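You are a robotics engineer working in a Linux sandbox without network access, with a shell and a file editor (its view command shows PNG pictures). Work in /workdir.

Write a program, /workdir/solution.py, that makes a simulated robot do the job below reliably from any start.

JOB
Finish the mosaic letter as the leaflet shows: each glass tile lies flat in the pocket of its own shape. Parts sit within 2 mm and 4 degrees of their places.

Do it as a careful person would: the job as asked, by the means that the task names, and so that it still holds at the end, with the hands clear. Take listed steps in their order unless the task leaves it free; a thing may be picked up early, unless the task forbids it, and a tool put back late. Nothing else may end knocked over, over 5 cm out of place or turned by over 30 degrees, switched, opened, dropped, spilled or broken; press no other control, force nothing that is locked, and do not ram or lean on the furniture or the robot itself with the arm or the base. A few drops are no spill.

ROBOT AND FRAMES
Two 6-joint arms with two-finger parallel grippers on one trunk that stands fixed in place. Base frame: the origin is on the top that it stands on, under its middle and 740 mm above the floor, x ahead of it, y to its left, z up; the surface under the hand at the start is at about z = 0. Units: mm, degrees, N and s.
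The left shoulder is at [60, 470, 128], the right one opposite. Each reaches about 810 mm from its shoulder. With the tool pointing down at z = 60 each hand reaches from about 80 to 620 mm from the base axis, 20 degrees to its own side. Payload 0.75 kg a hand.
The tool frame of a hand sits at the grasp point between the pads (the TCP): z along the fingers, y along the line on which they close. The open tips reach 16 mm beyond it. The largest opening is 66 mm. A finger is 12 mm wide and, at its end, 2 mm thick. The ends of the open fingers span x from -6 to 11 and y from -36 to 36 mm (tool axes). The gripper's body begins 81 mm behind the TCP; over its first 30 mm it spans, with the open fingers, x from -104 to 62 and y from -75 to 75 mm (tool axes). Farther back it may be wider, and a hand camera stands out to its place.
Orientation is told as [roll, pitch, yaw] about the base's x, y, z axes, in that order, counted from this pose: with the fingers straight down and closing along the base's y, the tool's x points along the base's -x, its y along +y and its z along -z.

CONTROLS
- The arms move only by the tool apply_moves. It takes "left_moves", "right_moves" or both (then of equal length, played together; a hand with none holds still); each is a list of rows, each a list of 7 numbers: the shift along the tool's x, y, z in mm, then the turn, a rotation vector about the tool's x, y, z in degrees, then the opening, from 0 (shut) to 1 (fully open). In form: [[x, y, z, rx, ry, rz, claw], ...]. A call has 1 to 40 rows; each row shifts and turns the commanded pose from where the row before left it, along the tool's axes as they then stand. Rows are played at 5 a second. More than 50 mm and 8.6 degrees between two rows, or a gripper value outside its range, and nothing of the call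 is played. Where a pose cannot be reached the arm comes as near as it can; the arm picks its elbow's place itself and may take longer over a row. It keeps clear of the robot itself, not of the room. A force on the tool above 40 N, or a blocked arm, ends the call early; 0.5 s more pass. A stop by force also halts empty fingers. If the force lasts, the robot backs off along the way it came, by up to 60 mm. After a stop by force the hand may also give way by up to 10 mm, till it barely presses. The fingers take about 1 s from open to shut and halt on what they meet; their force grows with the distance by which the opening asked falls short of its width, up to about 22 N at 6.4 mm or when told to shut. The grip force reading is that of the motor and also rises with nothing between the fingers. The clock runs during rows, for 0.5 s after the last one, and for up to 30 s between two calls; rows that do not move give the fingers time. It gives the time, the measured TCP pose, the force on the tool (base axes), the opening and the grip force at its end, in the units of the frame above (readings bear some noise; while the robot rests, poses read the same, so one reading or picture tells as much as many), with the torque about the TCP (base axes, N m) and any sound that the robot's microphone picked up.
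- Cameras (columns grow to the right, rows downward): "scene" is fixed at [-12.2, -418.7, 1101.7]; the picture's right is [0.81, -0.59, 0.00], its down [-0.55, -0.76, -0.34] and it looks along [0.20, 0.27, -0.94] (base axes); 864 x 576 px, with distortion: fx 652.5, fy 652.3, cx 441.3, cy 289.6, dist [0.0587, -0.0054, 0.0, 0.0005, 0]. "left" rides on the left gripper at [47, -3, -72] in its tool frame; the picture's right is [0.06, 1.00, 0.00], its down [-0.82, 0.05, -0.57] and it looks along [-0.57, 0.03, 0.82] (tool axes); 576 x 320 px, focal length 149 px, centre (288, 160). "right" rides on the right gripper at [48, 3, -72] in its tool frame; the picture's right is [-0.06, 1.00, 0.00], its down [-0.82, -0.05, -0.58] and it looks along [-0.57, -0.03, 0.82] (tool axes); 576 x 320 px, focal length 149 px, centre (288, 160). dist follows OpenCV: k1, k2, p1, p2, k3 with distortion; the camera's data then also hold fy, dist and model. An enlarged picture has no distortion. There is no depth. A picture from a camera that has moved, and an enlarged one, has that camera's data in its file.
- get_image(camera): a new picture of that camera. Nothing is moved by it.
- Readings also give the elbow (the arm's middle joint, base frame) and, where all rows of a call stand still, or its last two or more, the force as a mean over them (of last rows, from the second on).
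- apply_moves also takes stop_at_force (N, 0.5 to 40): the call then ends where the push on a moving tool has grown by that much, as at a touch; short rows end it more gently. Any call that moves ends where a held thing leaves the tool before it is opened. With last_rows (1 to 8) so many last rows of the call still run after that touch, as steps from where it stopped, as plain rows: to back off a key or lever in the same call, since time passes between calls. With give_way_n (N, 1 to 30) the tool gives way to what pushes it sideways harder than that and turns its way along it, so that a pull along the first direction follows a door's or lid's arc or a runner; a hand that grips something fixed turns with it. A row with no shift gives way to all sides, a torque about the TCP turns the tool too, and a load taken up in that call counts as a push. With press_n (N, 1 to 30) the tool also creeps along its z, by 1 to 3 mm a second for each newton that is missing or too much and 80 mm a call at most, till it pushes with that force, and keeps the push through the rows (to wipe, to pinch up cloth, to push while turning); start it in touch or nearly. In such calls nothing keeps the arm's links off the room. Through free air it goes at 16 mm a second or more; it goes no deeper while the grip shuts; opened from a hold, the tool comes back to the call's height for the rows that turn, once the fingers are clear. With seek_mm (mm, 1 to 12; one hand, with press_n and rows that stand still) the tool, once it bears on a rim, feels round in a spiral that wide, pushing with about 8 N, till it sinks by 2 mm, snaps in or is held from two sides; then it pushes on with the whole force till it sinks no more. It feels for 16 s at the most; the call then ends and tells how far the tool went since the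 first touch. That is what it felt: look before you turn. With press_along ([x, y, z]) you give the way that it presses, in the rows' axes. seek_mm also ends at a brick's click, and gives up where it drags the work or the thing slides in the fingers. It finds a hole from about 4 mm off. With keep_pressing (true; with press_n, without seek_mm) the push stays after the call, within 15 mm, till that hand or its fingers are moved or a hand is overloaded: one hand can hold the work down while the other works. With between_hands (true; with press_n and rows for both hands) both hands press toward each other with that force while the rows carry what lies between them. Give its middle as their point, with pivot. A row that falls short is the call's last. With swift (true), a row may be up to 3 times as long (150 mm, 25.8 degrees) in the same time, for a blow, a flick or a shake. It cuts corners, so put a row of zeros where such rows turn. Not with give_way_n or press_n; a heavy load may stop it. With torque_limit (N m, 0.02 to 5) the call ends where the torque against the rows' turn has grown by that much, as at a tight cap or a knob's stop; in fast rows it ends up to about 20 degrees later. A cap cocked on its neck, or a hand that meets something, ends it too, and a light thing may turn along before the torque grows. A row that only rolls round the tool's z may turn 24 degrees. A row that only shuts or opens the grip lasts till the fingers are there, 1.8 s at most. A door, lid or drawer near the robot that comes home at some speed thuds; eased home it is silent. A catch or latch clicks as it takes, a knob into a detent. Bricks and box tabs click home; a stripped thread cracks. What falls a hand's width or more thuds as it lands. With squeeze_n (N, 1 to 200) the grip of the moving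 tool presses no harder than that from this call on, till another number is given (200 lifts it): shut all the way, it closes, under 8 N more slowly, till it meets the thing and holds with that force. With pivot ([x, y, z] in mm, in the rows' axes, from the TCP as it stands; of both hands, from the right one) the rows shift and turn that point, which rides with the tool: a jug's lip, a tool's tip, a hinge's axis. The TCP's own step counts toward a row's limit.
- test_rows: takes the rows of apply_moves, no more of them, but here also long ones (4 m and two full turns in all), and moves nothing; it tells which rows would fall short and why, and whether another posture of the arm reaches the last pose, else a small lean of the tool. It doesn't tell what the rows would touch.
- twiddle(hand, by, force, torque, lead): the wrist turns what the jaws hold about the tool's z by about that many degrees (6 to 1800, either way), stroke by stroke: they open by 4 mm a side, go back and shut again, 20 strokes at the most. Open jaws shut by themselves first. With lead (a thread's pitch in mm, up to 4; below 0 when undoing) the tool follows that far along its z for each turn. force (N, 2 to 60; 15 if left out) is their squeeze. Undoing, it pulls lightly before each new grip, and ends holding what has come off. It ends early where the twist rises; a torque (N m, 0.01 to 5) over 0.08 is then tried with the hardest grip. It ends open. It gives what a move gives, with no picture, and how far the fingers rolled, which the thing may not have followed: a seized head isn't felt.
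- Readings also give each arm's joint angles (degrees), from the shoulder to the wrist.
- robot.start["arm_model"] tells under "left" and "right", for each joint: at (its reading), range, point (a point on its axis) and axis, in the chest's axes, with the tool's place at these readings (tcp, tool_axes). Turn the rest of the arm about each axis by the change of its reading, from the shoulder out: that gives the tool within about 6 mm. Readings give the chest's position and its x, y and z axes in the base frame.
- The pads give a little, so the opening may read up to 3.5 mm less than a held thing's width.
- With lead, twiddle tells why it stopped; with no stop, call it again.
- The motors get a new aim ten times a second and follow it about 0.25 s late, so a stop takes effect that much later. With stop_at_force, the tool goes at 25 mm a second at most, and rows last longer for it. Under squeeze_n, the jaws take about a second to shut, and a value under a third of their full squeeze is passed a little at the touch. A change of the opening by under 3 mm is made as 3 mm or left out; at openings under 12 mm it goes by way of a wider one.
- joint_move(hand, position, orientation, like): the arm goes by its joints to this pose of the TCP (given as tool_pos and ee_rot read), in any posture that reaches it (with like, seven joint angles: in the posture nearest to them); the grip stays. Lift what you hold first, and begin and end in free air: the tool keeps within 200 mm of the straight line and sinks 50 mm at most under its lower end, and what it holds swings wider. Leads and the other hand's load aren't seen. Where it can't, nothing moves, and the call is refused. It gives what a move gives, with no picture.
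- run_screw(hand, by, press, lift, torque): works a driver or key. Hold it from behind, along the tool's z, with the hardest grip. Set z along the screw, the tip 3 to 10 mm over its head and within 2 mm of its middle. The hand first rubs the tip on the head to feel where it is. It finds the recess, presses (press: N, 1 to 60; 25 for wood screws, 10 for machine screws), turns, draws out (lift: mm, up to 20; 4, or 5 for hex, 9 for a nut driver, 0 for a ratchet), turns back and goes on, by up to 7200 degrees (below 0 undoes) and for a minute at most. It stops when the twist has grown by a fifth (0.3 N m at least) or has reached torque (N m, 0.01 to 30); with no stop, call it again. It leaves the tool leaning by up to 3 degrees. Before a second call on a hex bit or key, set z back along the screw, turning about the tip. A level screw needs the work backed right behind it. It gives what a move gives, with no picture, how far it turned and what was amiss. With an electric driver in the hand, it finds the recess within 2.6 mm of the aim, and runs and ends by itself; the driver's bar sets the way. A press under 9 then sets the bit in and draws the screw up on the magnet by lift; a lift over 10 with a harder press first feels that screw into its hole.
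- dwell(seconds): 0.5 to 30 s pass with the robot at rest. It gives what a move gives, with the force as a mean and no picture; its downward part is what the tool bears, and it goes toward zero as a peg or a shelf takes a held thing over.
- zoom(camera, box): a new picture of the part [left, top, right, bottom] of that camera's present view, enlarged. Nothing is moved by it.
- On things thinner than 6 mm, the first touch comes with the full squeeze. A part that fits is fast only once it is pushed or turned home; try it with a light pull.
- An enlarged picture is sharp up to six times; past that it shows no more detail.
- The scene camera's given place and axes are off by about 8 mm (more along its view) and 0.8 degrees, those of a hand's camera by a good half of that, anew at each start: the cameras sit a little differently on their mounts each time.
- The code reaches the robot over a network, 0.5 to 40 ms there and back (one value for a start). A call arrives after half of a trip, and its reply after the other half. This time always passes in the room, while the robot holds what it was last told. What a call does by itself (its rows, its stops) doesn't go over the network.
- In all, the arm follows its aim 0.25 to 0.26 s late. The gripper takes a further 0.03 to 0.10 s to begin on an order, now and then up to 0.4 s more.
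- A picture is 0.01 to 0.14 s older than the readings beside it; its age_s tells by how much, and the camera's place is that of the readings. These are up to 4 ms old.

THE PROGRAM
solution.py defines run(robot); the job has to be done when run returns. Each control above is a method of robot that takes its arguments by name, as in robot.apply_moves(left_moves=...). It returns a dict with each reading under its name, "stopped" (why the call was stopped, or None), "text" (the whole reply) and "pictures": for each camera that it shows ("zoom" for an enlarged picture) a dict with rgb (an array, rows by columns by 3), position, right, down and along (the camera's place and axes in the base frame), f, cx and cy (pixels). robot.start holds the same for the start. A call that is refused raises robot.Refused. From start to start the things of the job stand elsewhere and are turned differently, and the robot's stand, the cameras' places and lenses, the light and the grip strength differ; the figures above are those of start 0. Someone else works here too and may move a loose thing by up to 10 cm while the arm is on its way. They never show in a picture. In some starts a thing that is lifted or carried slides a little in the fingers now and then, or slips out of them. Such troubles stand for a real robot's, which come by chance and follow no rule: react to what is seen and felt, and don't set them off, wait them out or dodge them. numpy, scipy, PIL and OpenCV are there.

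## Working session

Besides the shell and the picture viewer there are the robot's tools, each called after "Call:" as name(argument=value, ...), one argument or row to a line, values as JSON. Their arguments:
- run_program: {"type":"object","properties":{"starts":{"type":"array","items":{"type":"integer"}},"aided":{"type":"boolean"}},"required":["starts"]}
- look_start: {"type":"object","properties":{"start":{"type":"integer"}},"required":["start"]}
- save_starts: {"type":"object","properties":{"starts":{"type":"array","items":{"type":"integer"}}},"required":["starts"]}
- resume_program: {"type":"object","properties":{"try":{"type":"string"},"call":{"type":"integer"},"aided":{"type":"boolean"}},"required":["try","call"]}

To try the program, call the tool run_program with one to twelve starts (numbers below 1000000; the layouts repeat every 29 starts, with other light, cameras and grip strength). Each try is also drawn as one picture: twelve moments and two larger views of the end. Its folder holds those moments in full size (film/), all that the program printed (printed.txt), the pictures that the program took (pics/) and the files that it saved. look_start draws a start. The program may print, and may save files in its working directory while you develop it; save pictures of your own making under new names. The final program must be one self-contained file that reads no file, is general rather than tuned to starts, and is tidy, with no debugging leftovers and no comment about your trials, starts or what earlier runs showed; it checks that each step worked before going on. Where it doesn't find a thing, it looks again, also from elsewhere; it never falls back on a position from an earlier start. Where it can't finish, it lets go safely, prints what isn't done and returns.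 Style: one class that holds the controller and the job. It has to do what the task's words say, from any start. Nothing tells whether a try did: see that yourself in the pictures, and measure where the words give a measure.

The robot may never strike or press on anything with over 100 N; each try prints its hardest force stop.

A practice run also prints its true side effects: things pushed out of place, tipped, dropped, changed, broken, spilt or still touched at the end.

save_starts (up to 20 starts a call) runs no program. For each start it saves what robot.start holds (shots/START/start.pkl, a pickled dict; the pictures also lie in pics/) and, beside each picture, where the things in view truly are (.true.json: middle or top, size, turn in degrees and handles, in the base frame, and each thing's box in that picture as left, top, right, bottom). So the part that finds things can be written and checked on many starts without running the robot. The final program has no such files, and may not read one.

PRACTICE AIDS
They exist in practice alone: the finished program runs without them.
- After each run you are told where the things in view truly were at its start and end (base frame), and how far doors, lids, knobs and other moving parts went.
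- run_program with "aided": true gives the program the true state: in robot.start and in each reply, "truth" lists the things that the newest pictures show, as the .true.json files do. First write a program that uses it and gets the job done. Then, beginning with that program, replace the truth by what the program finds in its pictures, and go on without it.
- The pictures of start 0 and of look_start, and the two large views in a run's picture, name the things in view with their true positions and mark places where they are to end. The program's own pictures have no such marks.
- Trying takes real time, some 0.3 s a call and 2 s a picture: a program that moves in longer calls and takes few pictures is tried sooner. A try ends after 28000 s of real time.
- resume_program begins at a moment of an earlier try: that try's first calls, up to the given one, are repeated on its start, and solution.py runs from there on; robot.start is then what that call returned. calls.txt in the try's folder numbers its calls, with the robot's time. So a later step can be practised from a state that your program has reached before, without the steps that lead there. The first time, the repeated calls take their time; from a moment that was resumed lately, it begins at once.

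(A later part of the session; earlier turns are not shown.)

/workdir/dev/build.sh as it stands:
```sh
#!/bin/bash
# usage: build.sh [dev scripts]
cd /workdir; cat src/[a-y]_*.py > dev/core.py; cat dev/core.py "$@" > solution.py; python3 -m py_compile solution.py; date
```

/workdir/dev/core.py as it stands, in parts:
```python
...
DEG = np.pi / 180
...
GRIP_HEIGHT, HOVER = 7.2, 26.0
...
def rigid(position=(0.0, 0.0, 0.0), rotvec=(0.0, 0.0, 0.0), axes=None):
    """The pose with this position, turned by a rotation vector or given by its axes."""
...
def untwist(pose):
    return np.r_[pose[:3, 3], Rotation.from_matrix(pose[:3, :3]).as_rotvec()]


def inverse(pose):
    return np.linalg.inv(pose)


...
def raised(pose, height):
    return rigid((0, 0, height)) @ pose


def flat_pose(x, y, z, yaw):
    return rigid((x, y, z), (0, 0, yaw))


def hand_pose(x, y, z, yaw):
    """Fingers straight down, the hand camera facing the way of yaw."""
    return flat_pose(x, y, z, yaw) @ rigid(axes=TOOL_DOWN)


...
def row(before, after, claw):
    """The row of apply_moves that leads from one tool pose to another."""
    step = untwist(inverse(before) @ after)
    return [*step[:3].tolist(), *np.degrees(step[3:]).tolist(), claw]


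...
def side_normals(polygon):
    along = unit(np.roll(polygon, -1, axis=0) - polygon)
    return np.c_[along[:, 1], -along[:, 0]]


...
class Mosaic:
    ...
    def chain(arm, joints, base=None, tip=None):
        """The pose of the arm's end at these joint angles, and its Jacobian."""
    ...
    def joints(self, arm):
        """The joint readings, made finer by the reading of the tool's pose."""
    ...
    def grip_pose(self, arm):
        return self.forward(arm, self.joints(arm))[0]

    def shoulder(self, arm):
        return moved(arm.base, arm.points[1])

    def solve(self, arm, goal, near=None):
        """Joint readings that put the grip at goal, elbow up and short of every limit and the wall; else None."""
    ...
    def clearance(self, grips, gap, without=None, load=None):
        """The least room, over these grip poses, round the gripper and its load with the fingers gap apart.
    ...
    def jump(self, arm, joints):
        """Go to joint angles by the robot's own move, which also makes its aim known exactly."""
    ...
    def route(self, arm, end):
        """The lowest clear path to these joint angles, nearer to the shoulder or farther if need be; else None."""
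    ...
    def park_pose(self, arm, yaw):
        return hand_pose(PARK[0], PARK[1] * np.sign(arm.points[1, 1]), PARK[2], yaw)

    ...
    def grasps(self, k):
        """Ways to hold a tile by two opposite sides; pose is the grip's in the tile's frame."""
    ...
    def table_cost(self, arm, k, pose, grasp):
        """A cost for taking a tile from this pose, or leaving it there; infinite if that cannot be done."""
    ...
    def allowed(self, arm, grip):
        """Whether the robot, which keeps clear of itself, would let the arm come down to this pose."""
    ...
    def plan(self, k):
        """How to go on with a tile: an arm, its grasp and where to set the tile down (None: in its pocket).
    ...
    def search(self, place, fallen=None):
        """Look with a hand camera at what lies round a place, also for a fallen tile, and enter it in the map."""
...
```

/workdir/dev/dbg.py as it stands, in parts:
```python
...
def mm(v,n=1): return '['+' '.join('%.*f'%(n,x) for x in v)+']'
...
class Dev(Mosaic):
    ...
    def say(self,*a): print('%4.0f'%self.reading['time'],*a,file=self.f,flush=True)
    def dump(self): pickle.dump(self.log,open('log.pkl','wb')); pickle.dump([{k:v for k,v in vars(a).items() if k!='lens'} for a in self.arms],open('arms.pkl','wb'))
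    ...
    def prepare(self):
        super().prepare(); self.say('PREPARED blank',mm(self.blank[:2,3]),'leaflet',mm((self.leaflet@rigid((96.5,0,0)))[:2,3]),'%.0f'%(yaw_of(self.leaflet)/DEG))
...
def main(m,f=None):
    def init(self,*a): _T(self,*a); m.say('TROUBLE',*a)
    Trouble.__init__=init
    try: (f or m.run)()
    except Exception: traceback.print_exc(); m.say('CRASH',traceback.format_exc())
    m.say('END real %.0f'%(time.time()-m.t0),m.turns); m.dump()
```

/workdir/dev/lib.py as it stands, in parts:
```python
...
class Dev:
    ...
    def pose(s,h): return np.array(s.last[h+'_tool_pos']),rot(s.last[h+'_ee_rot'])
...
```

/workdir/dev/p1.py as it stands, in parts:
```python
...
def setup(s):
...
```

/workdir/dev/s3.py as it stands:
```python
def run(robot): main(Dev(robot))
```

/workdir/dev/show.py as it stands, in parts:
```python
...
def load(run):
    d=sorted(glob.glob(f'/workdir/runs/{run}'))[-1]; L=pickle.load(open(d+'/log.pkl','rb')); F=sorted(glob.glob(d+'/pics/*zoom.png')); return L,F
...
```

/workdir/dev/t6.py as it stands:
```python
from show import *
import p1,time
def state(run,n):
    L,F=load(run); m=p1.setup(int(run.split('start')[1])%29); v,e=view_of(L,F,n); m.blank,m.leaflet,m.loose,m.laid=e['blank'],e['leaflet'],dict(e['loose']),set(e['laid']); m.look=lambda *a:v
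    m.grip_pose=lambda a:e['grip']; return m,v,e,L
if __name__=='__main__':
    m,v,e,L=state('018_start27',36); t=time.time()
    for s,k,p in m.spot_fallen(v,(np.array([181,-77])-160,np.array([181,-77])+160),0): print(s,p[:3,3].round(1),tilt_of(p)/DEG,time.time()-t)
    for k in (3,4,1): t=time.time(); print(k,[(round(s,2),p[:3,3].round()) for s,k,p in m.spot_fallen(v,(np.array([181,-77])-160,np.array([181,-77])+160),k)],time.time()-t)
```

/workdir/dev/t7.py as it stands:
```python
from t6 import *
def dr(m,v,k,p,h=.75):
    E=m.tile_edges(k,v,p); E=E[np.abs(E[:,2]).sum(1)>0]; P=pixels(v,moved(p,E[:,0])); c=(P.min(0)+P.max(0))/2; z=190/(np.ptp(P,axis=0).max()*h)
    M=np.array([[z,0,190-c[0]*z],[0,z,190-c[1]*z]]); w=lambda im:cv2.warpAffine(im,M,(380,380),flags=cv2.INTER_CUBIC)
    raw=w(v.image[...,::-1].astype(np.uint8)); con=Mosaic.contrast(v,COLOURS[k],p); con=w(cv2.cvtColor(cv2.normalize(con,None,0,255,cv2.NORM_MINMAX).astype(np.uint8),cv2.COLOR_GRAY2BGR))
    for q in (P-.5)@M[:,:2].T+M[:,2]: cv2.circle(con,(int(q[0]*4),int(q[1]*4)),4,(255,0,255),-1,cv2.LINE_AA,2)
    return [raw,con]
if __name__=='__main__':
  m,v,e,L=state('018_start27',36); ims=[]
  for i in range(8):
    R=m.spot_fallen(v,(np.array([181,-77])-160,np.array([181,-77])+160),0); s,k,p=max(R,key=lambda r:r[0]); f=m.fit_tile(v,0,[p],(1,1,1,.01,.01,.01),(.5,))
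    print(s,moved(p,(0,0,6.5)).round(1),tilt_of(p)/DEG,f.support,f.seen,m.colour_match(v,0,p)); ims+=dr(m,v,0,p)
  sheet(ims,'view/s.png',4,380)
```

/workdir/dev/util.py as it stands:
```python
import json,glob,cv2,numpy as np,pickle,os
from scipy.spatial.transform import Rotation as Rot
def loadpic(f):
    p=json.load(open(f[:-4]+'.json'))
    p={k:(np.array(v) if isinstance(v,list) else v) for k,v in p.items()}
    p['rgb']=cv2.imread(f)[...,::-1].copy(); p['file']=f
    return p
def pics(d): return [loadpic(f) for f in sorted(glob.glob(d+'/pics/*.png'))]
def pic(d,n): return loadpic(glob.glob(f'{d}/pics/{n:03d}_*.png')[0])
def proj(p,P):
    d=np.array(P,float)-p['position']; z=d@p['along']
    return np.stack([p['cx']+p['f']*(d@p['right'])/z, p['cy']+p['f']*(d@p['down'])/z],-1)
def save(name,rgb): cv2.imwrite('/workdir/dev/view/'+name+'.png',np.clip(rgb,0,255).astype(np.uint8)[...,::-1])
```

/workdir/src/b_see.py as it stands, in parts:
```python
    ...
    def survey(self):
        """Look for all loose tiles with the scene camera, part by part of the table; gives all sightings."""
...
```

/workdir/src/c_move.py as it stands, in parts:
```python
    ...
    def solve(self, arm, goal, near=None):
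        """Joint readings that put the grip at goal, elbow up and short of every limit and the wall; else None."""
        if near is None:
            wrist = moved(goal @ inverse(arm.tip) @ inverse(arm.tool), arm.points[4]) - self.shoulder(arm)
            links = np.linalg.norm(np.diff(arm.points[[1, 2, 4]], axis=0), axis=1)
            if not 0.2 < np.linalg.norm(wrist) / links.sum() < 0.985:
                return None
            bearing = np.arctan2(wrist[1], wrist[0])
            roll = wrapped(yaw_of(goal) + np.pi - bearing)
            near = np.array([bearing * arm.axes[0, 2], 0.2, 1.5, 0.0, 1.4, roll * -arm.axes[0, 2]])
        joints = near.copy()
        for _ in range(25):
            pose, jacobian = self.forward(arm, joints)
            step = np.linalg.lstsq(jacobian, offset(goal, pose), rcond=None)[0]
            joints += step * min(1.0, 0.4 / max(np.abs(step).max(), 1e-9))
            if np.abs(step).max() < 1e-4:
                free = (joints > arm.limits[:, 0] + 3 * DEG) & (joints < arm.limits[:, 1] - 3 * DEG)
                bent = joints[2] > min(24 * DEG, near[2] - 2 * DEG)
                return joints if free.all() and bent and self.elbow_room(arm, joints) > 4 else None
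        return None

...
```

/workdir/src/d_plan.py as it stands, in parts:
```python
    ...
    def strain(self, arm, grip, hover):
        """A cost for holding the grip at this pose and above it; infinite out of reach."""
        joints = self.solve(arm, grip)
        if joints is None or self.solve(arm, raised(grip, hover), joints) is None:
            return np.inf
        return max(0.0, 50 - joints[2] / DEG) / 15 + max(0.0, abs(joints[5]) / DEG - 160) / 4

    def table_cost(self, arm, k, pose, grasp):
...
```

View /workdir/dev/view/s.png

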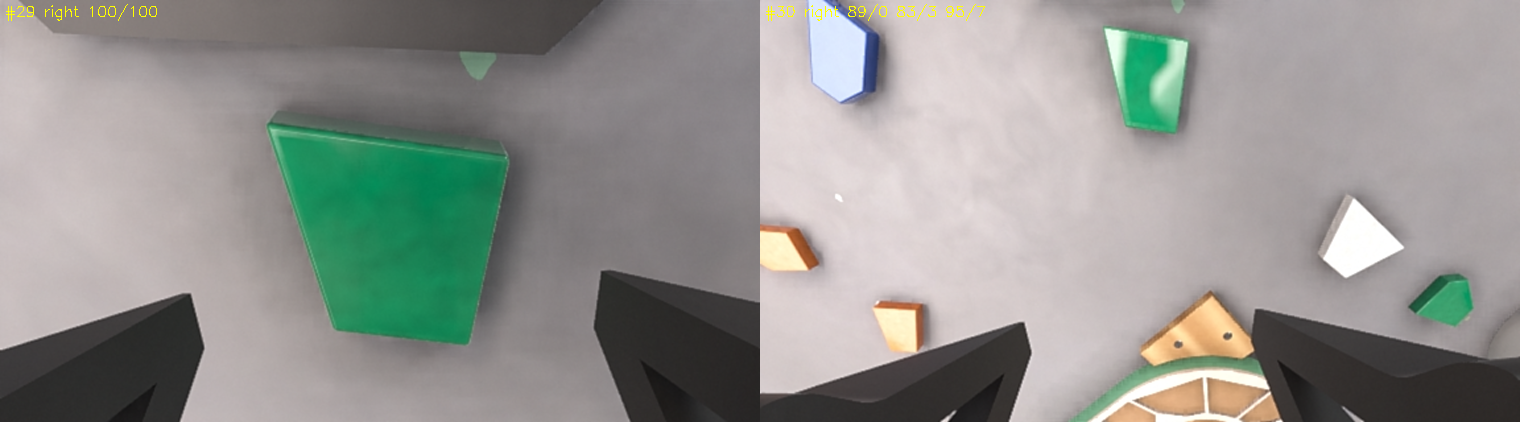

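```bash
cd /workdir; cat > dev/s4.py <<'E'
def run(robot):
    m=Dev(robot)
    def f():
        m.prepare(); m.survey(); m.search(np.array([160.,-350])); k=0; arm=m.arms[1]; pose=m.loose[0]; m.say(pose[:3,3],arm.limits/DEG)
        tr=robot.test_rows; last=[]
        class R:
            Refused=robot.Refused
            def __getattr__(s,n): return getattr(robot,n)
            def test_rows(s,**k): r=tr(**k); last.append((len(list(k.values())[0]),r['text'])); return r
        m.robot=R()
        for g in m.grasps(k):
            grip=pose@g.pose; q=m.solve(arm,grip)
            if q is None: continue
            c=m.table_cost(arm,k,pose,g); last.clear(); ok=m.allowed(arm,grip) if c<np.inf else None
            m.say('z',mm(grip[:3,2],2),'x',mm(grip[:3,0],2),'q',mm(q/DEG,0),'c %.1f'%c,mm(m.clearance([grip],g.width+7,without=k),0),ok,last[:1])
    main(m,f)
E
bash dev/build.sh dev/dbg.py dev/s4.py
```

```text
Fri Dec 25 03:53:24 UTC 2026
```

Call:
run_program(
  starts=[25],
  aided=true,
)

```text
start 25: the program ran to its end; ended at 63 s after 59 calls; force stops 0; side effects: none; picture: runs/020_start25/film.png
truly, at the start (base frame, mm): glass tile middle [147.0, -364.0, 7.0], turned 40.0 degrees; glass tile middle [129.0, 246.0, 7.0], turned -93.0 degrees; glass tile middle [257.0, -484.0, 7.0], turned 7.0 degrees; glass tile middle [261.0, 377.0, 7.0], turned 67.0 degrees; glass tile middle [396.0, -481.0, 7.0], turned -88.0 degrees; glass tile middle [62.0, -103.0, 7.0], turned 44.0 degrees; glass tile middle [401.0, -599.0, 7.0], turned -18.0 degrees; glass tile middle [91.0, -200.0, 7.0], turned -110.0 degrees; glass tile middle [320.0, 191.0, 7.0], turned 58.0 degrees; glass tile middle [421.0, 57.0, 7.0], turned 135.0 degrees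; glass tile middle [291.0, 97.0, 7.0], turned -127.0 degrees; glass tile middle [395.0, -386.0, 7.0], turned -138.0 degrees; mosaic letter blank middle [302.0, -110.0, 16.0], turned -90.0 degrees; leaflet middle [581.0, -156.0, 133.0], turned -90.0 degrees
truly, at the end (base frame, mm): glass tile middle [147.0, -364.0, 7.0], turned 40.0 degrees; glass tile middle [129.0, 246.0, 7.0], turned -93.0 degrees; glass tile middle [257.0, -484.0, 7.0], turned 7.0 degrees; glass tile middle [261.0, 377.0, 7.0], turned 67.0 degrees; glass tile middle [396.0, -481.0, 7.0], turned -88.0 degrees; glass tile middle [62.0, -103.0, 7.0], turned 44.0 degrees; glass tile middle [401.0, -599.0, 7.0], turned -18.0 degrees; glass tile middle [91.0, -200.0, 7.0], turned -110.0 degrees; glass tile middle [320.0, 191.0, 7.0], turned 58.0 degrees; glass tile middle [421.0, 57.0, 7.0], turned 135.0 degrees; glass tile middle [291.0, 97.0, 7.0], turned -127.0 degrees; glass tile middle [395.0, -386.0, 7.0], turned -138.0 degrees; mosaic letter blank middle [302.0, -110.0, 16.0], turned -90.0 degrees; glue bottle middle [600.0, 460.0, 88.0], turned -80.0 degrees; leaflet middle [581.0, -156.0, 133.0], turned -90.0 degrees
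```

```bash
cd /workdir/runs; grep -v "fit #\|spot #" 020_start25/log.txt | cut -c1-520
```

```text
  57 PREPARED blank [303.6 -107.6] leaflet [588.2 -148.7] 1
  62 [ 145.74476511 -360.20534859    0.        ] [[-175.  175.]
 [-104.   70.]
 [   2.  178.]
 [-175.  175.]
 [-105.  126.]
 [-175.  175.]]
  62 z [0.00 0.00 -1.00] x [0.65 -0.76 0.00] q [53 -27 159 -1 49 -80] c 1.3 [87 279 12] False [(15, "right hand would fall short: row 10, 11, 12, 13, 14, 15 (row 10: the arm would meet the robot's body; short by 8.0 mm and 4.0 degrees; no clear posture reaches the last pose from here)")]
  62 z [0.00 0.00 -1.00] x [-0.65 0.76 0.00] q [51 -28 159 -1 49 98] c 1.3 [92 279 12] False [(18, "right hand would fall short: row 12, 13, 14, 15, 17, 18 (row 12: the arm would meet the robot's body; short by 5.0 mm and 4.0 degrees; no clear posture reaches the last pose from here)")]
  62 z [-0.13 0.16 -0.98] x [0.63 -0.75 -0.21] q [34 -27 160 15 51 -109] c 2.1 [94 276 11] False [(16, "right hand would fall short: row 11, 12, 13, 15, 16 (row 11: the arm would meet the robot's body; short by 12.0 mm and 7.0 degrees; no clear posture reaches the last pose from here)")]
  62 z [0.13 -0.16 -0.98] x [0.63 -0.75 0.21] q [69 -22 157 -14 53 -55] c 2.0 [79 280 13] False [(15, "right hand would fall short: row 10, 11, 12, 15 (row 10: the arm would meet the robot's body; short by 4.0 mm and 2.0 degrees; no clear posture reaches the last pose from here)")]
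  62 z [0.13 -0.16 -0.98] x [-0.63 0.75 -0.21] q [68 -23 157 -15 53 124] c 2.0 [84 280 13] False [(18, "right hand would fall short: row 13, 14, 15, 17, 18 (row 13: the arm would meet the robot's body; short by 10.0 mm and 7.0 degrees; no clear posture reaches the last pose from here)")]
  62 z [-0.13 0.16 -0.98] x [-0.63 0.75 0.21] q [32 -27 160 14 50 69] c 2.1 [87 271 11] False [(18, "right hand would fall short: row 12, 13, 14, 15, 18 (row 12: the arm would meet the robot's body; short by 9.0 mm and 6.0 degrees; no clear posture reaches the last pose from here)")]
  62 z [-0.26 0.31 -0.91] x [0.59 -0.70 -0.41] q [17 -21 159 26 56 -134] c 4.4 [74 265 10] False [(17, "right hand would fall short: row 11, 12, 13, 14, 16, 17 (row 11: the arm would meet the robot's body; short by 8.0 mm and 5.0 degrees; no clear posture reaches the last pose from here)")]
  62 z [0.26 -0.31 -0.91] x [0.59 -0.70 0.41] q [81 -14 154 -22 59 -38] c 4.1 [62 281 13] False [(15, "right hand would fall short: row 11, 12, 15 (row 11: the arm would meet the robot's body; short by 12.0 mm and 8.0 degrees; no clear posture reaches the last pose from here)")]
  62 z [0.26 -0.31 -0.91] x [-0.59 0.70 -0.41] q [80 -15 154 -23 59 141] c 4.1 [73 281 13] False [(19, "right hand would fall short: row 14, 15, 16, 19 (row 14: the arm would meet the robot's body; short by 9.0 mm and 7.0 degrees; no clear posture reaches the last pose from here)")]
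  62 z [-0.26 0.31 -0.91] x [-0.59 0.70 0.41] q [16 -20 159 26 55 45] c 4.4 [58 258 10] False [(18, "right hand would fall short: row 11, 12, 13, 14, 15, 18 (row 11: the arm would meet the robot's body; short by 4.0 mm and 3.0 degrees; no clear posture reaches the last pose from here)")]
  62 z [-0.38 0.45 -0.81] x [0.52 -0.62 -0.59] q [5 -11 157 32 62 -151] c 8.2 [54 249 10] False [(18, "right hand would fall short: row 11, 12, 13, 14, 15, 17, 18 (row 11: the arm would meet the robot's body; short by 6.0 mm and 4.0 degrees; no clear posture reaches the last pose from here)")]
  62 z [0.38 -0.45 -0.81] x [0.52 -0.62 0.59] q [89 -4 150 -26 65 -27] c 7.8 [40 282 14] False [(16, "right hand would fall short: row 12, 13 (row 12: the arm would meet the robot's body; short by 8.0 mm and 6.0 degrees; no clear posture reaches the last pose from here)")]
  62 z [0.38 -0.45 -0.81] x [-0.52 0.62 -0.59] q [88 -5 150 -27 66 153] c 7.8 [53 282 14] False [(20, "right hand would fall short: row 15, 16, 17, 20 (row 15: the arm would meet the robot's body; short by 8.0 mm and 7.0 degrees; no clear posture reaches the last pose from here)")]
  62 z [-0.38 0.45 -0.81] x [-0.52 0.62 0.59] q [4 -10 157 32 61 28] c 8.2 [28 242 9] False [(18, "right hand would fall short: row 11, 12, 13, 14, 15 (row 11: the arm would meet the robot's body; short by 9.0 mm and 7.0 degrees; no clear posture reaches the last pose from here)")]
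  62 z [-0.48 0.57 -0.67] x [0.43 -0.51 -0.74] q [-3 0 155 35 68 -163] c 14.2 [37 233 8] False [(19, "right hand would fall short: row 11, 12, 13, 14, 15, 16, 18, 19 (row 11: the arm would meet the robot's body; short by 5.0 mm and 4.0 degrees; no clear posture reaches the last pose from here)")]
  62 z [0.48 -0.57 -0.67] x [0.43 -0.51 0.74] q [95 7 146 -28 72 -19] c 12.9 [22 283 13] False [(16, "right hand would fall short: row 12, 13 (row 12: the arm would meet the robot's body; short by 7.0 mm and 6.0 degrees; no clear posture reaches the last pose from here)")]
  62 z [0.48 -0.57 -0.67] x [-0.43 0.51 -0.74] q [94 6 146 -29 73 160] c 13.0 [35 283 13] False [(21, "right hand would fall short: row 16, 17, 18, 21 (row 16: the arm would meet the robot's body; short by 5.0 mm and 6.0 degrees; no clear posture reaches the last pose from here)")]
  62 z [-0.48 0.57 -0.67] x [-0.43 0.51 0.74] q [-4 2 154 35 67 16] c inf [-3 226 7] None []
  62 END real 109 [0, 0, 0, 0, 0, 0, 0, 0, 0, 0, 0, 0]
```

```bash
cd /workdir; cat > dev/s5.py <<'E'
import re
def run(robot):
    m=Dev(robot)
    def f():
        arm=m.arms[1]
        for a in m.arms: m.jump(a,m.solve(a,m.park_pose(a,0)))
        S=m.shoulder(arm); out=[]
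        for b in (0,50,95):
          for z in (7,33,80,150):
            line=[]
            for lean,side,turn in [(0,0,0),(0,0,90),(0,0,165),(15,0,0),(30,0,0),(30,0,165),(0,30,0),(0,30,165),(-15,0,0)]:
                rs=np.arange(270,60,-6.); Q=[]; q=None
                for r in rs:
                    g=flat_pose(*(S[:2]+r*np.array([np.cos(b*DEG),np.sin(b*DEG)])),z,b*DEG)@rigid(rotvec=(side*DEG,lean*DEG,0))@hand_pose(0,0,0,turn*DEG)
                    q=m.solve(arm,g,q)
                    if q is None: break
                    Q.append(q)
                if not Q: line.append('  -'); continue
                aims=[arm.aim,(arm.aim+Q[0])/2,*Q]
                rows=[row(m.chain(arm,a)[0],m.chain(arm,c)[0],1.0) for a,c in itertools.pairwise(aims)]
                t=robot.test_rows(right_moves=rows)['text']; x=re.search(r'row (\d+)',t)
                i=int(x[1])-2 if 'short' in t else None
                line.append('%3d/%3d%s'%(rs[i],Q[i][2]/DEG,'' if 'body' in t else '*') if i is not None else 'ok%d'%rs[len(Q)-1]); out.append((b,z,lean,side,turn,i,Q,t))
            m.say(b,z,*line)
        pickle.dump(out,open('self.pkl','wb'))
    main(m,f)
E
bash dev/build.sh dev/dbg.py dev/s5.py
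```

```text
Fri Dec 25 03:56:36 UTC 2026
```

Call:
run_program(
  starts=[25],
  aided=true,
)

```text
start 25: the program ran to its end; ended at 9 s after 110 calls; force stops 0; side effects: none; picture: runs/021_start25/film.png
truly, at the start (base frame, mm): glass tile middle [147.0, -364.0, 7.0], turned 40.0 degrees; glass tile middle [129.0, 246.0, 7.0], turned -93.0 degrees; glass tile middle [257.0, -484.0, 7.0], turned 7.0 degrees; glass tile middle [261.0, 377.0, 7.0], turned 67.0 degrees; glass tile middle [396.0, -481.0, 7.0], turned -88.0 degrees; glass tile middle [62.0, -103.0, 7.0], turned 44.0 degrees; glass tile middle [401.0, -599.0, 7.0], turned -18.0 degrees; glass tile middle [91.0, -200.0, 7.0], turned -110.0 degrees; glass tile middle [320.0, 191.0, 7.0], turned 58.0 degrees; glass tile middle [421.0, 57.0, 7.0], turned 135.0 degrees; glass tile middle [291.0, 97.0, 7.0], turned -127.0 degrees; glass tile middle [395.0, -386.0, 7.0], turned -138.0 degrees; mosaic letter blank middle [302.0, -110.0, 16.0], turned -90.0 degrees; leaflet middle [581.0, -156.0, 133.0], turned -90.0 degrees
truly, at the end (base frame, mm): glass tile middle [129.0, 246.0, 7.0], turned -93.0 degrees; glass tile middle [257.0, -484.0, 7.0], turned 7.0 degrees; glass tile middle [261.0, 377.0, 7.0], turned 67.0 degrees; glass tile middle [396.0, -481.0, 7.0], turned -88.0 degrees; glass tile middle [62.0, -103.0, 7.0], turned 44.0 degrees; glass tile middle [401.0, -599.0, 7.0], turned -18.0 degrees; glass tile middle [91.0, -200.0, 7.0], turned -110.0 degrees; glass tile middle [320.0, 191.0, 7.0], turned 58.0 degrees; glass tile middle [421.0, 57.0, 7.0], turned 135.0 degrees; glass tile middle [291.0, 97.0, 7.0], turned -127.0 degrees; glass tile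 middle [395.0, -386.0, 7.0], turned -138.0 degrees; glue bottle middle [600.0, 460.0, 88.0], turned -80.0 degrees; mosaic letter blank middle [302.0, -110.0, 16.0], turned -90.0 degrees; leaflet middle [581.0, -156.0, 133.0], turned -90.0 degrees; masking tape middle [600.0, -680.0, 13.0], turned -40.0 degrees
```

```bash
cd /workdir/runs; cut -c1-520 021_start25/log.txt
```

```text
   4 0 7 132/159 168/154 156/156 114/153 102/148 114/146 156/152 144/154 180/161
   4 0 33 120/158 162/152 138/156 114/151 114/144 120/143 114/155 138/153 138/163
   4 0 80 114/151 138/149 120/151 114/145 114/139 114/140 114/150 126/149 114/158
   4 0 150 ok66 ok66 ok66 ok66 ok66 ok66 ok66 ok66 ok66
   4 50 7 126/160 168/154 156/156 114/153 102/148 114/146 150/152 144/154 186/160
   4 50 33 120/158 168/151 138/156 114/151 114/144 120/143 120/155 132/154 138/163
   4 50 80 114/151 144/148 126/151 114/145 114/139 114/140 114/150 126/149 114/158
   4 50 150 ok66 ok66 ok66 ok66 ok66 ok66 ok66 ok66 ok66
   4 95 7 126/160 168/154 156/156 108/155 102/148 102/149 138/154 138/155 186/160
   4 95 33 120/158 162/152 138/156 108/152 108/145 102/147 120/155 126/155 138/163
   4 95 80 108/152 144/148 108/153 108/146 108/140 102/142 102/151 114/151 114/158
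   4 95 150 ok66 ok66 ok66 ok66 ok66 ok66 ok66 ok66 ok66
   4 END real 54 [0, 0, 0, 0, 0, 0, 0, 0, 0, 0, 0, 0]
```

```bash
cd /workdir/dev; cat > q.py <<'E'
from p1 import *
for s in range(29):
    m=setup(s); o=[]
    for k,p in m.loose.items():
        r=min(np.linalg.norm(p[:2,3]-m.shoulder(a)[:2]) for a in m.arms); c=np.linalg.norm(p[:2,3])
        if r<185: o.append('%d:S%.0f'%(k,r))
        if c<135: o.append('%d:M%.0f'%(k,c))
    if o: print(s,*o)
m=setup(0)
for k in range(12):
    sh=m.shapes[k]; N=side_normals(sh); L=np.linalg.norm(np.roll(sh,-1,0)-sh,axis=1)
    print(k,[(i,j,round(np.degrees(np.arccos(np.clip(-N[i]@N[j],-1,1)))),round(L[i]),round(L[j])) for i,j in itertools.combinations(range(len(sh)),2) if -N[i]@N[j]>np.cos(50*DEG)],sorted({round(g.width) for g in m.grasps(k)}))
E
python3 q.py
```

```text
0 0:S177 6:M111
1 2:S181 7:M101 10:S150
2 3:S148
3 10:S161 11:M128
4 5:M119 9:S139
5 2:S173 8:S162
6 7:S154 9:S162
7 1:S146
8 10:S175
9 5:S156 11:M106
10 6:S181 8:S163
11 1:S168
12 1:S151
14 9:S178
15 7:S161 9:S136
16 11:S184
17 1:S182
18 7:M101 9:S162
19 9:S168
20 9:S180
21 3:S168 6:S145
22 0:S176 3:S154
23 5:S157
24 1:M121 7:M94 8:S145
25 0:S137 5:M119
26 5:S175 7:S140
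27 3:S166 5:S131 6:S148
28 2:S134 4:M119
0 [(0, 2, 21, 41, 43), (1, 3, 0, 46, 30)] [41]
1 [(0, 3, 11, 28, 41), (1, 3, 42, 23, 41), (1, 4, 38, 23, 36), (2, 4, 0, 15, 36)] [31, 41]
2 [(0, 3, 45, 17, 41), (1, 3, 3, 27, 41), (2, 4, 1, 28, 14)] [26, 40]
3 [(0, 2, 32, 26, 41), (1, 3, 4, 49, 15), (1, 4, 44, 49, 20)] [39]
4 [(0, 3, 3, 17, 26), (1, 3, 48, 21, 26), (1, 4, 36, 21, 43), (2, 4, 5, 27, 43)] [28, 42]
5 [(0, 3, 36, 29, 41), (1, 3, 23, 14, 41), (2, 4, 8, 30, 18)] [39]
6 [(0, 3, 4, 11, 38), (1, 3, 46, 21, 38), (1, 4, 50, 21, 41), (2, 4, 24, 26, 41)] [40]
7 [(0, 2, 46, 40, 41), (1, 3, 0, 26, 58)] [37]
8 [(0, 3, 48, 27, 41), (1, 4, 34, 27, 64), (2, 4, 8, 17, 64)] [38]
9 [(0, 3, 2, 42, 29), (1, 4, 2, 21, 34)] [34, 41]
10 [(0, 2, 49, 42, 19), (0, 3, 0, 42, 12), (1, 4, 28, 27, 42)] [41]
11 [(0, 2, 16, 40, 42), (1, 3, 0, 22, 34)] [28, 41]
```

```bash
cd /workdir/runs; for s in 1 0 27; do echo "== $s"; grep -v "fit #\|steer\|  load\|LOWER\|lower\|SEATED" 019_start$s/log.txt | grep -B1 -A4 "TROUBLE" | cut -c1-150; done
```

```text
== 1
 430 PLAN 9 yellow [309 178 0] left lean 12 cost 0.8  (0s; real 574)
 444 TROUBLE no clear way for the left arm
 444 RECOVER 9 [311 177 46]
 459   spot #84 [277 166]  9:0.87(277,167) 0s
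 459 PLAN 9 yellow [277 167 0] left lean 12 cost 0.8  (0s; real 616)
 507 PLAN 10 red [148 348 0] left lean 0 cost 0.2 -> [85 105] (2s; real 696)
--
 643 PLAN 11 orange [295 61 45] right lean 24 cost 6.1 -> [265 -180] (2s; real 884)
 653 TROUBLE tile 12 is not where it was
 653 RECOVER 11 [304 61 72]
 662   spot #129 [295 61]  0s
 662   spot #129 [295 61] FALLEN 11:0.68(182,-10,47,t25) 11:0.76(340,-93,24,t28) 11:0.53(227,4,28,t45) 11:0.63(226,-29,24,t85) 3s
 667   spot #130 [375 61]  0s
--
 676 PLAN 11 orange [173 -23 26] NONE (0s; real 931)
 676 TROUBLE tile 12 cannot be reached
 676 RECOVER 11 [306 135 190]
 687   spot #133 [173 -23]  0s
 687   spot #133 [173 -23] FALLEN 11:0.49(281,62,51,t28) 11:0.46(212,-15,32,t48) 11:0.72(212,-10,47,t89) 11:0.61(169,-13,28,t22) 3s
 693   spot #134 [253 -23]  0s
== 0
 212 PLAN 4 orange [543 -407 0] right lean 0 cost 0.3  (0s; real 257)
 219 TROUBLE tile 5 is not where it was
 219 RECOVER 4 [539 -412 33]
 225   spot #47 [543 -407]  4:0.73(574,-453) 0s
 225   spot #47 [543 -407] FALLEN 4:0.00(573,-451,13,t6) 1s
 228   spot #48 [623 -407]  4:0.68(575,-455) 0s
--
 252 PLAN 5 green [293 112 0] left lean 0 cost 0.7  (0s; real 313)
 266 TROUBLE no clear way for the left arm
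 266 RECOVER 5 [295 112 36]
 279   spot #57 [234 60]  5:0.87(235,61) 0s
 279 PLAN 5 green [235 61 0] right lean 0 cost 0.7  (0s; real 349)
 316 PLAN 6 red [67 -92 0] right lean 0 cost 0.5  (1s; real 394)
--
 391 PLAN 8 blue [190 76 0] right lean 0 cost 1.2  (0s; real 492)
 412 TROUBLE the right arm stopped in row 16 (right hand): the held thing left the tool; the commanded pose is now the measured one
 412 RECOVER 8 [276 -102 66]
 417   spot #76 [275 -102]  0s
 417   spot #76 [275 -102] FALLEN 8:0.99(265,-63,39,t2) 1s
 417 PLAN 8 blue [265 -63 39] right lean 0 cost 1.2  (0s; real 522)
 439 PLAN 9 yellow [110 119 0] right lean 0 cost 0.0  (0s; real 554)
 439 TROUBLE no clear way for the right arm
 439 RECOVER 9 [267 -180 62]
 450   spot #81 [110 119]  9:0.98(110,119) 0s
 450 PLAN 9 yellow [110 119 0] right lean 0 cost 0.0  (0s; real 566)
 453 TROUBLE no clear way for the right arm
 453 RECOVER 9
 453 PLAN 9 yellow [110 119 0] right lean 0 cost 0.0  (0s; real 570)
 453 TROUBLE no clear way for the right arm
 453 RECOVER 9
 453 PLAN 9 yellow [110 119 0] right lean 0 cost 0.0  (0s; real 570)
 453 TROUBLE no clear way for the right arm
 453 RECOVER 9
 453 PLAN 9 yellow [110 119 0] right lean 12 cost 0.8  (0s; real 570)
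 488 PLAN 10 red [441 166 0] left lean 0 cost 0.2 -> [250 60] (2s; real 620)
 511 PLAN 10 red [248 61 0] right lean 0 cost 0.2  (0s; real 650)
== 27
 158 PLAN 2 blue [275 -260 0] right lean 12 cost 0.8  (0s; real 194)
 169 TROUBLE no clear way for the right arm
 169 RECOVER 2 [276 -259 35]
 182   spot #44 [323 -182]  2:0.94(321,-183) 3:0.74(236,-182) 0s
 182 PLAN 2 blue [321 -183 0] right lean 12 cost 0.8  (0s; real 227)
 212 PLAN 3 white [126 320 0] left lean 0 cost 0.2  (1s; real 269)
 225 TROUBLE the fingers do not get down beside tile 4
 225 RECOVER 3 [119 335 41]
 232   spot #51 [126 319]  3:0.97(126,320) 7:0.74(124,318) 0s
 232 PLAN 3 white [126 320 0] left lean 48 cost 12.0 -> [145 285] (11s; real 302)
 249 TROUBLE the fingers do not get down beside tile 4
 249 RECOVER 3 [125 325 8]
 257   spot #53 [125 319]  3:0.97(126,320) 7:0.75(124,318) 0s
 257 PLAN 3 white [126 320 0] left lean 48 cost 12.0 -> [190 210] (11s; real 338)
 279 PLAN 3 white [191 212 0] left lean 0 cost 0.2  (0s; real 364)
--
 349 DRAG 5 left lean 15 [45 0 0]
 359 TROUBLE the left arm stopped in row 6 (left hand): the force on the tool passed its limit at 40 N (the readings are from after the stop); the com
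 359 RECOVER 5 [234 467 15]
 365   spot #67 [186 469]  5:0.93(238,468) 0s
 365 PLAN 5 green [238 468 0] left lean 0 cost 0.7  (1s; real 480)
 395 PLAN 6 red [186 -390 0] NONE (14s; real 532)
--
 433 PLAN 7 white [232 -181 0] right lean 0 cost 0.0  (0s; real 585)
 447 TROUBLE the right arm stopped in row 9 (right hand): the held thing left the tool; the commanded pose is now the measured one
 447 RECOVER 7 [237 -93 50]
 452   spot #80 [238 -93]  7:0.74(248,-144) 0s
 452   spot #80 [238 -93] FALLEN 7:0.98(247,-140,8,t18) 1s
 452 PLAN 7 white [247 -140 8] right lean 0 cost 0.0 -> [250 -195] (2s; real 611)
--
 590 PLAN 10 red [147 140 0] right lean 12 cost 0.9  (0s; real 795)
 605 TROUBLE the fingers do not get down beside tile 11
 605 RECOVER 10 [149 144 11]
 619   spot #101 [147 139]  10:0.90(147,139) 0s
 619 PLAN 10 red [147 139 0] right lean 12 cost 0.9  (0s; real 824)
 652 PLAN 11 orange [124 -189 0] right lean 0 cost 0.0  (0s; real 867)
```

```bash
cd /workdir; bash dev/build.sh dev/dbg.py dev/s3.py; cd dev; cat > rs.py <<'E'
from t7 import *
def at(run,t):
    """state at robot time t"""
    L,F=load(run); m=p1.setup(int(run.split('start')[1])%29); A=pickle.load(open(f'../runs/{run}/arms.pkl','rb'))
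    for a,b in zip(m.arms,A): vars(a).update(b); a.load=None
    Q={}; 
    for l in L:
        if l['ev']=='play':
            if l['t']>t+.6: break
            Q[l['arm']]=l
        if l['ev']=='look': e=l
    m.blank,m.leaflet,m.loose,m.laid=e['blank'],e['leaflet'],dict(e['loose']),set(e['laid'])
    m.joints=lambda a:Q[a.name]['q']; m.opening=lambda a:max(Q[a.name]['gap'],40)
    for a in m.arms:
        if a.name in Q: a.aim=Q[a.name]['aims'][-1]; a.gap=Q[a.name]['gap']
    m.park=lambda a:None
    return m,e,L
def why(m,arm,goal):
    cl=m.clearance
    def c(g,*a,**k):
        r=cl(g,*a,**k); print('  ',len(g),r.round(1),[int(np.argmin([cl([x],*a,**k)[i] for x in g])) for i in range(3)]); return r
    m.clearance=c; end=m.solve(arm,goal); print('q',(m.joints(arm)/DEG).round(),None if end is None else (end/DEG).round(),m.grip_pose(arm)[:3,3].round(),goal[:3,3].round())
    if end is not None: print(m.route(arm,end) is not None)
    m.clearance=cl
if __name__=='__main__':
  for run,t,side,k,lean in [('019_start1',444,0,9,12),('019_start0',266,0,5,0),('019_start27',169,1,2,12)]:
    m,e,L=at(run,t); arm=m.arms[side]; i=L.index(e); f=[l for l in L[i:i+4] if l['ev']=='fit' and l['n']==e['n']][-1]
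    arm.load=SimpleNamespace(tile=k,pose=inverse(e['grip'])@f['pose']); del m.loose[k]
    why(m,arm,raised(m.blank@m.seats[k],21)@inverse(arm.load.pose))
E
sed -i 's/i=L.index(e)/i=[j for j,l in enumerate(L) if l is e][0]/' rs.py; python3 rs.py | awk '/^q/{n=0} n++<5'
```

```text
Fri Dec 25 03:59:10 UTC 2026
q [  54.    6.  117.  -10.   47. -132.] None [311. 177.  46.] [266. -96.  55.]
q [57. 21. 96. -1. 64. -2.] None [295. 112.  36.] [230. -85.  54.]
q [ 48.  -6. 135.  -8.  41.  35.] None [ 276. -259.   35.] [307.  75.  56.]
```

```bash
cd /workdir/dev; cat > q.py <<'E'
from rs import *
for run,t,side,k,lean in [('019_start1',444,0,9,12),('019_start0',266,0,5,0),('019_start27',169,1,2,12)]:
    m,e,L=at(run,t); arm=m.arms[side]; i=[j for j,l in enumerate(L) if l is e][0]; f=[l for l in L[i:i+4] if l['ev']=='fit' and l['n']==e['n']][-1]
    P=inverse(e['grip'])@f['pose']; lim=arm.limits.copy(); arm.limits=lim+[-1,1]; g=min(m.grasps(k),key=lambda g:np.abs(untwist(P@g.pose)[3:]).max())
    for h in (0,21,26):
      print([None if q is None else (q/DEG).round() for q in (m.solve(arm,raised(m.blank@m.seats[k],h)@x) for x in (g.pose,inverse(P)))])
    print((untwist(P@g.pose)/np.r_[1,1,1,DEG,DEG,DEG]).round(1))
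m,e,L=at('019_start0',439); arm=m.arms[1]; m.allowed=lambda *a:True; a,g,s=m.plan(9); arm.gap=g.width+16; why(m,a,raised(m.loose[9]@g.pose,HOVER))
E
python3 q.py | head -22
```

```text
[array([  74.,   56.,   34.,  -11.,   86., -109.]), array([  74.,   57.,   32.,  -11.,   88., -108.])]
[None, None]
[None, None]
[ 1.3  0.2 -0.9 -0.7  0.1  0.6]
[array([ 74.,  56.,  32.,  -1.,  92., -35.]), array([ 74.,  57.,  32.,  -1.,  92., -35.])]
[None, None]
[None, None]
[-0.4  0.  -1.5 -0.1 -0.2  0.8]
[array([ 69.,  55.,  36., -11.,  84.,  68.]), array([ 69.,  55.,  36., -11.,  84.,  68.])]
[None, None]
[None, None]
[-1.   0.   0.  -0.1  0.   0.4]
q [  54.    6.  112.    2.   63. -106.] None [ 267. -180.   62.] [110. 118.  33.]
```

```bash
cd /workdir; python3 - <<'E'
s=open('src/c_move.py').read()
s=s.replace('/ links.sum() < 0.985:','/ links.sum() < 0.997:').replace('bent = joints[2] > min(24 * DEG, near[2] - 2 * DEG)','bent = joints[2] > min(22 * DEG, near[2] - 2 * DEG)')
open('src/c_move.py','w').write(s)
s=open('src/d_plan.py').read()
s=s.replace('''        if joints is None or self.solve(arm, raised(grip, hover), joints) is None:
            return np.inf
        return max(0.0, 50 - joints[2] / DEG) / 15 + max(0.0, abs(joints[5]) / DEG - 160) / 4
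''','''        above = None if joints is None else self.solve(arm, raised(grip, hover), joints)
        if above is None:
            return np.inf
        elbow, roll = min(joints[2], above[2]) / DEG, abs(joints[5]) / DEG
        return max(0.0, 48 - elbow) / 15 + max(0.0, 30 - elbow) + max(0.0, roll - 160) / 3
''')
open('src/d_plan.py','w').write(s)
E
cd runs; grep -v "fit #\|steer\|  load\|LOWER\|lower\|SEATED" 019_start1/log.txt | awk '$1<150 || $1>570' | cut -c1-170 | head -90 | tail -75; cd ../dev;  python3 show.py 3 019_start0 47r 48r 49r
```

```text
 104   spot #31 [242 -470]  6:0.72(308,-433) 0s
 108   spot #32 [52 -280]  2:0.75(117,-299) 0s
 114   spot #33 [242 280]  1:0.93(359,349) 9:0.76(323,273) 9:0.70(356,348) 0s
 116   spot #34 [242 95]  8:0.81(312,176) 1s
 119   spot #35 [52 280]  0s
 126   spot #36 [52 -95]  3:0.70(-6,-99) 7:0.97(-8,-100) 0s
 131   spot #37 [242 470]  0s
 135   spot #38 [432 -470]  0s
 139   spot #39 [432 280]  0s
 142   spot #40 [432 470]  3:0.78(426,430) 0s
 142 FOUND missing [11]
 142 PLAN 0 green [93 114 0] left lean 0 cost 0.0  (0s; real 166)
 574   spot #106 [21 84]  0s
 580   spot #107 [211 -481]  11:0.74(173,-381) 0s
 582   spot #108 [401 -291]  0s
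 584   spot #109 [211 -106]  0s
 591   spot #110 [211 459]  0s
 595   spot #111 [211 84]  0s
 602   spot #112 [21 -291]  0s
 609   spot #113 [401 84]  0s
 616   spot #114 [21 -106]  0s
 622   spot #115 [21 269]  0s
 625   spot #116 [211 269]  0s
 631   spot #117 [401 -481]  0s
 635   spot #118 [401 269]  0s
 637   spot #119 [401 459]  0s
 637 FOUND missing [11]
 637 FIND [11]
 639   spot #120 [90 -480]  0s
 639   spot #121 [90 0]  0s
 639   spot #122 [90 480]  0s
 639   spot #123 [490 -480]  0s
 639   spot #124 [490 0]  0s
 639   spot #125 [490 480]  0s
 643   spot #127 [387 -87]  0s
 643   spot #127 [387 -87] FALLEN 11:0.79(295,61,45,t70) 11:0.60(304,-91,37,t39) 11:0.26(273,-26,26,t21) 11:0.28(249,-15,37,t46) 3s
 643 FOUND missing []
 643 PLAN 11 orange [295 61 45] right lean 24 cost 6.1 -> [265 -180] (2s; real 884)
 653 TROUBLE tile 12 is not where it was
 653 RECOVER 11 [304 61 72]
 662   spot #129 [295 61]  0s
 662   spot #129 [295 61] FALLEN 11:0.68(182,-10,47,t25) 11:0.76(340,-93,24,t28) 11:0.53(227,4,28,t45) 11:0.63(226,-29,24,t85) 3s
 667   spot #130 [375 61]  0s
 667   spot #130 [375 61] FALLEN 11:0.42(268,-84,37,t14) 11:0.44(233,9,38,t77) 11:0.39(247,-19,37,t66) 11:0.50(254,32,40,t56) 3s
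 672   spot #131 [215 61]  0s
 672   spot #131 [215 61] FALLEN 11:0.69(214,10,59,t75) 11:0.39(168,97,20,t31) 11:0.43(216,-14,33,t67) 11:0.58(227,23,43,t74) 3s
 676   spot #132 [295 141]  0s
 676   spot #132 [295 141] FALLEN 11:0.77(173,-23,26,t18) 11:0.50(225,19,47,t76) 11:0.32(223,10,23,t45) 11:0.57(181,91,62,t71) 3s
 676 PLAN 11 orange [173 -23 26] NONE (0s; real 931)
 676 TROUBLE tile 12 cannot be reached
 676 RECOVER 11 [306 135 190]
 687   spot #133 [173 -23]  0s
 687   spot #133 [173 -23] FALLEN 11:0.49(281,62,51,t28) 11:0.46(212,-15,32,t48) 11:0.72(212,-10,47,t89) 11:0.61(169,-13,28,t22) 3s
 693   spot #134 [253 -23]  0s
 693   spot #134 [253 -23] FALLEN 11:0.58(286,63,61,t72) 11:0.49(224,-3,38,t83) 11:0.72(219,-12,45,t81) 11:0.73(267,19,21,t46) 3s
 699   spot #135 [93 -23]  0s
 699   spot #135 [93 -23] FALLEN 11:0.65(252,-46,23,t20) 11:0.44(209,-37,46,t58) 11:0.61(212,3,35,t84) 2s
 702   spot #136 [173 57]  0s
 702   spot #136 [173 57] FALLEN 11:0.38(168,95,36,t38) 11:0.37(209,0,56,t63) 11:0.49(213,3,49,t69) 11:0.65(269,-37,22,t81) 3s
 712   spot #137 [173 -103]  0s
 712   spot #137 [173 -103] FALLEN 11:0.58(261,-95,50,t64) 11:0.49(307,-97,29,t21) 11:0.41(257,-20,27,t15) 11:0.63(174,-20,41,t44) 3s
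 712 FIND [11]
 718   spot #138 [90 -480]  0s
 718   spot #139 [90 0]  0s
 718   spot #140 [90 480]  0s
 718   spot #141 [490 -480]  0s
 718   spot #142 [490 0]  0s
 718   spot #143 [490 480]  0s
 721   spot #145 [210 -272]  0s
 721   spot #145 [210 -272] FALLEN 11:0.73(157,-141,27,t32) 11:0.57(268,-102,18,t2) 11:0.49(293,-109,26,t18) 2s
 726   spot #146 [210 -462]  11:0.72(175,-381) 0s
 726   spot #146 [210 -462] FALLEN 11:0.89(178,-383,5,t31) 11:0.29(178,-389,13,t19) 1s
 726 FOUND missing []
 726 PLAN 11 orange [178 -383 5] right lean 24 cost 6.1 -> [235 -300] (5s; real 1018)
 745 PLAN 11 orange [233 -304 0] right lean 0 cost 0.0  (1s; real 1042)
```

View /workdir/dev/view/s.png

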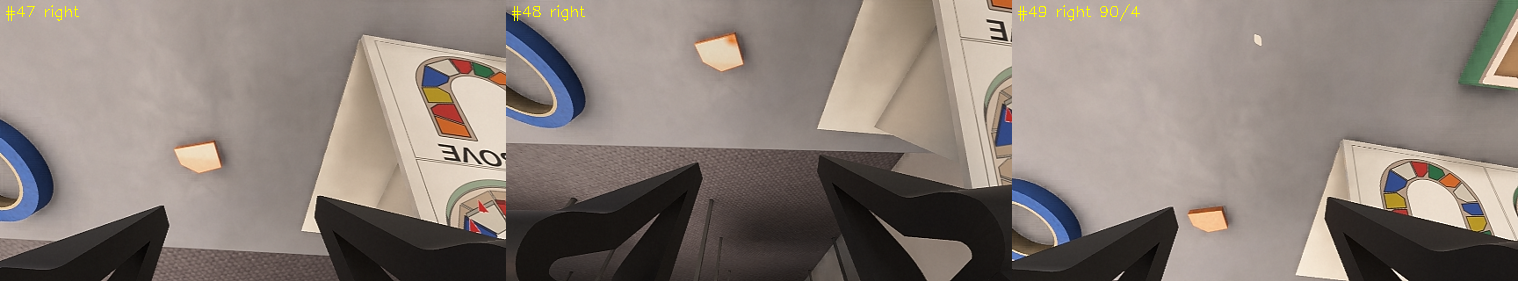

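```bash
cd /workdir/dev; grep "spot #1[7-9]\|spot #2[0-9]\|spot #30" ../runs/019_start1/log.txt | cut -c1-150; python3 show.py 3 019_start1 107r 146r 31r 32r 33r 40r
```

```text
  61   spot #17 [90 -480]  2:0.83(116,-298) 6:0.81(312,-432) 0s
  61   spot #18 [90 0]  3:0.79(-5,-98) 5:0.96(226,214) 7:0.91(-8,-99) 1s
  61   spot #19 [90 480]  0s
  61   spot #20 [490 -480]  6:0.94(312,-432) 0s
  61   spot #21 [490 0]  8:0.95(314,176) 1s
  61   spot #22 [490 480]  1:0.94(360,349) 3:0.95(432,426) 7:0.77(429,424) 9:0.83(326,275) 1s
  68   spot #24 [360 97]  0s
  72   spot #25 [52 470]  10:0.82(148,348) 0s
  79   spot #26 [52 -470]  0s
  84   spot #27 [242 -280]  4:0.80(316,-273) 6:0.76(312,-433) 0s
  90   spot #28 [52 95]  0:0.87(93,114) 0s
  97   spot #29 [242 -95]  1s
 100   spot #30 [432 -280]  4:0.92(315,-273) 11:0.69(316,-276) 0s
```

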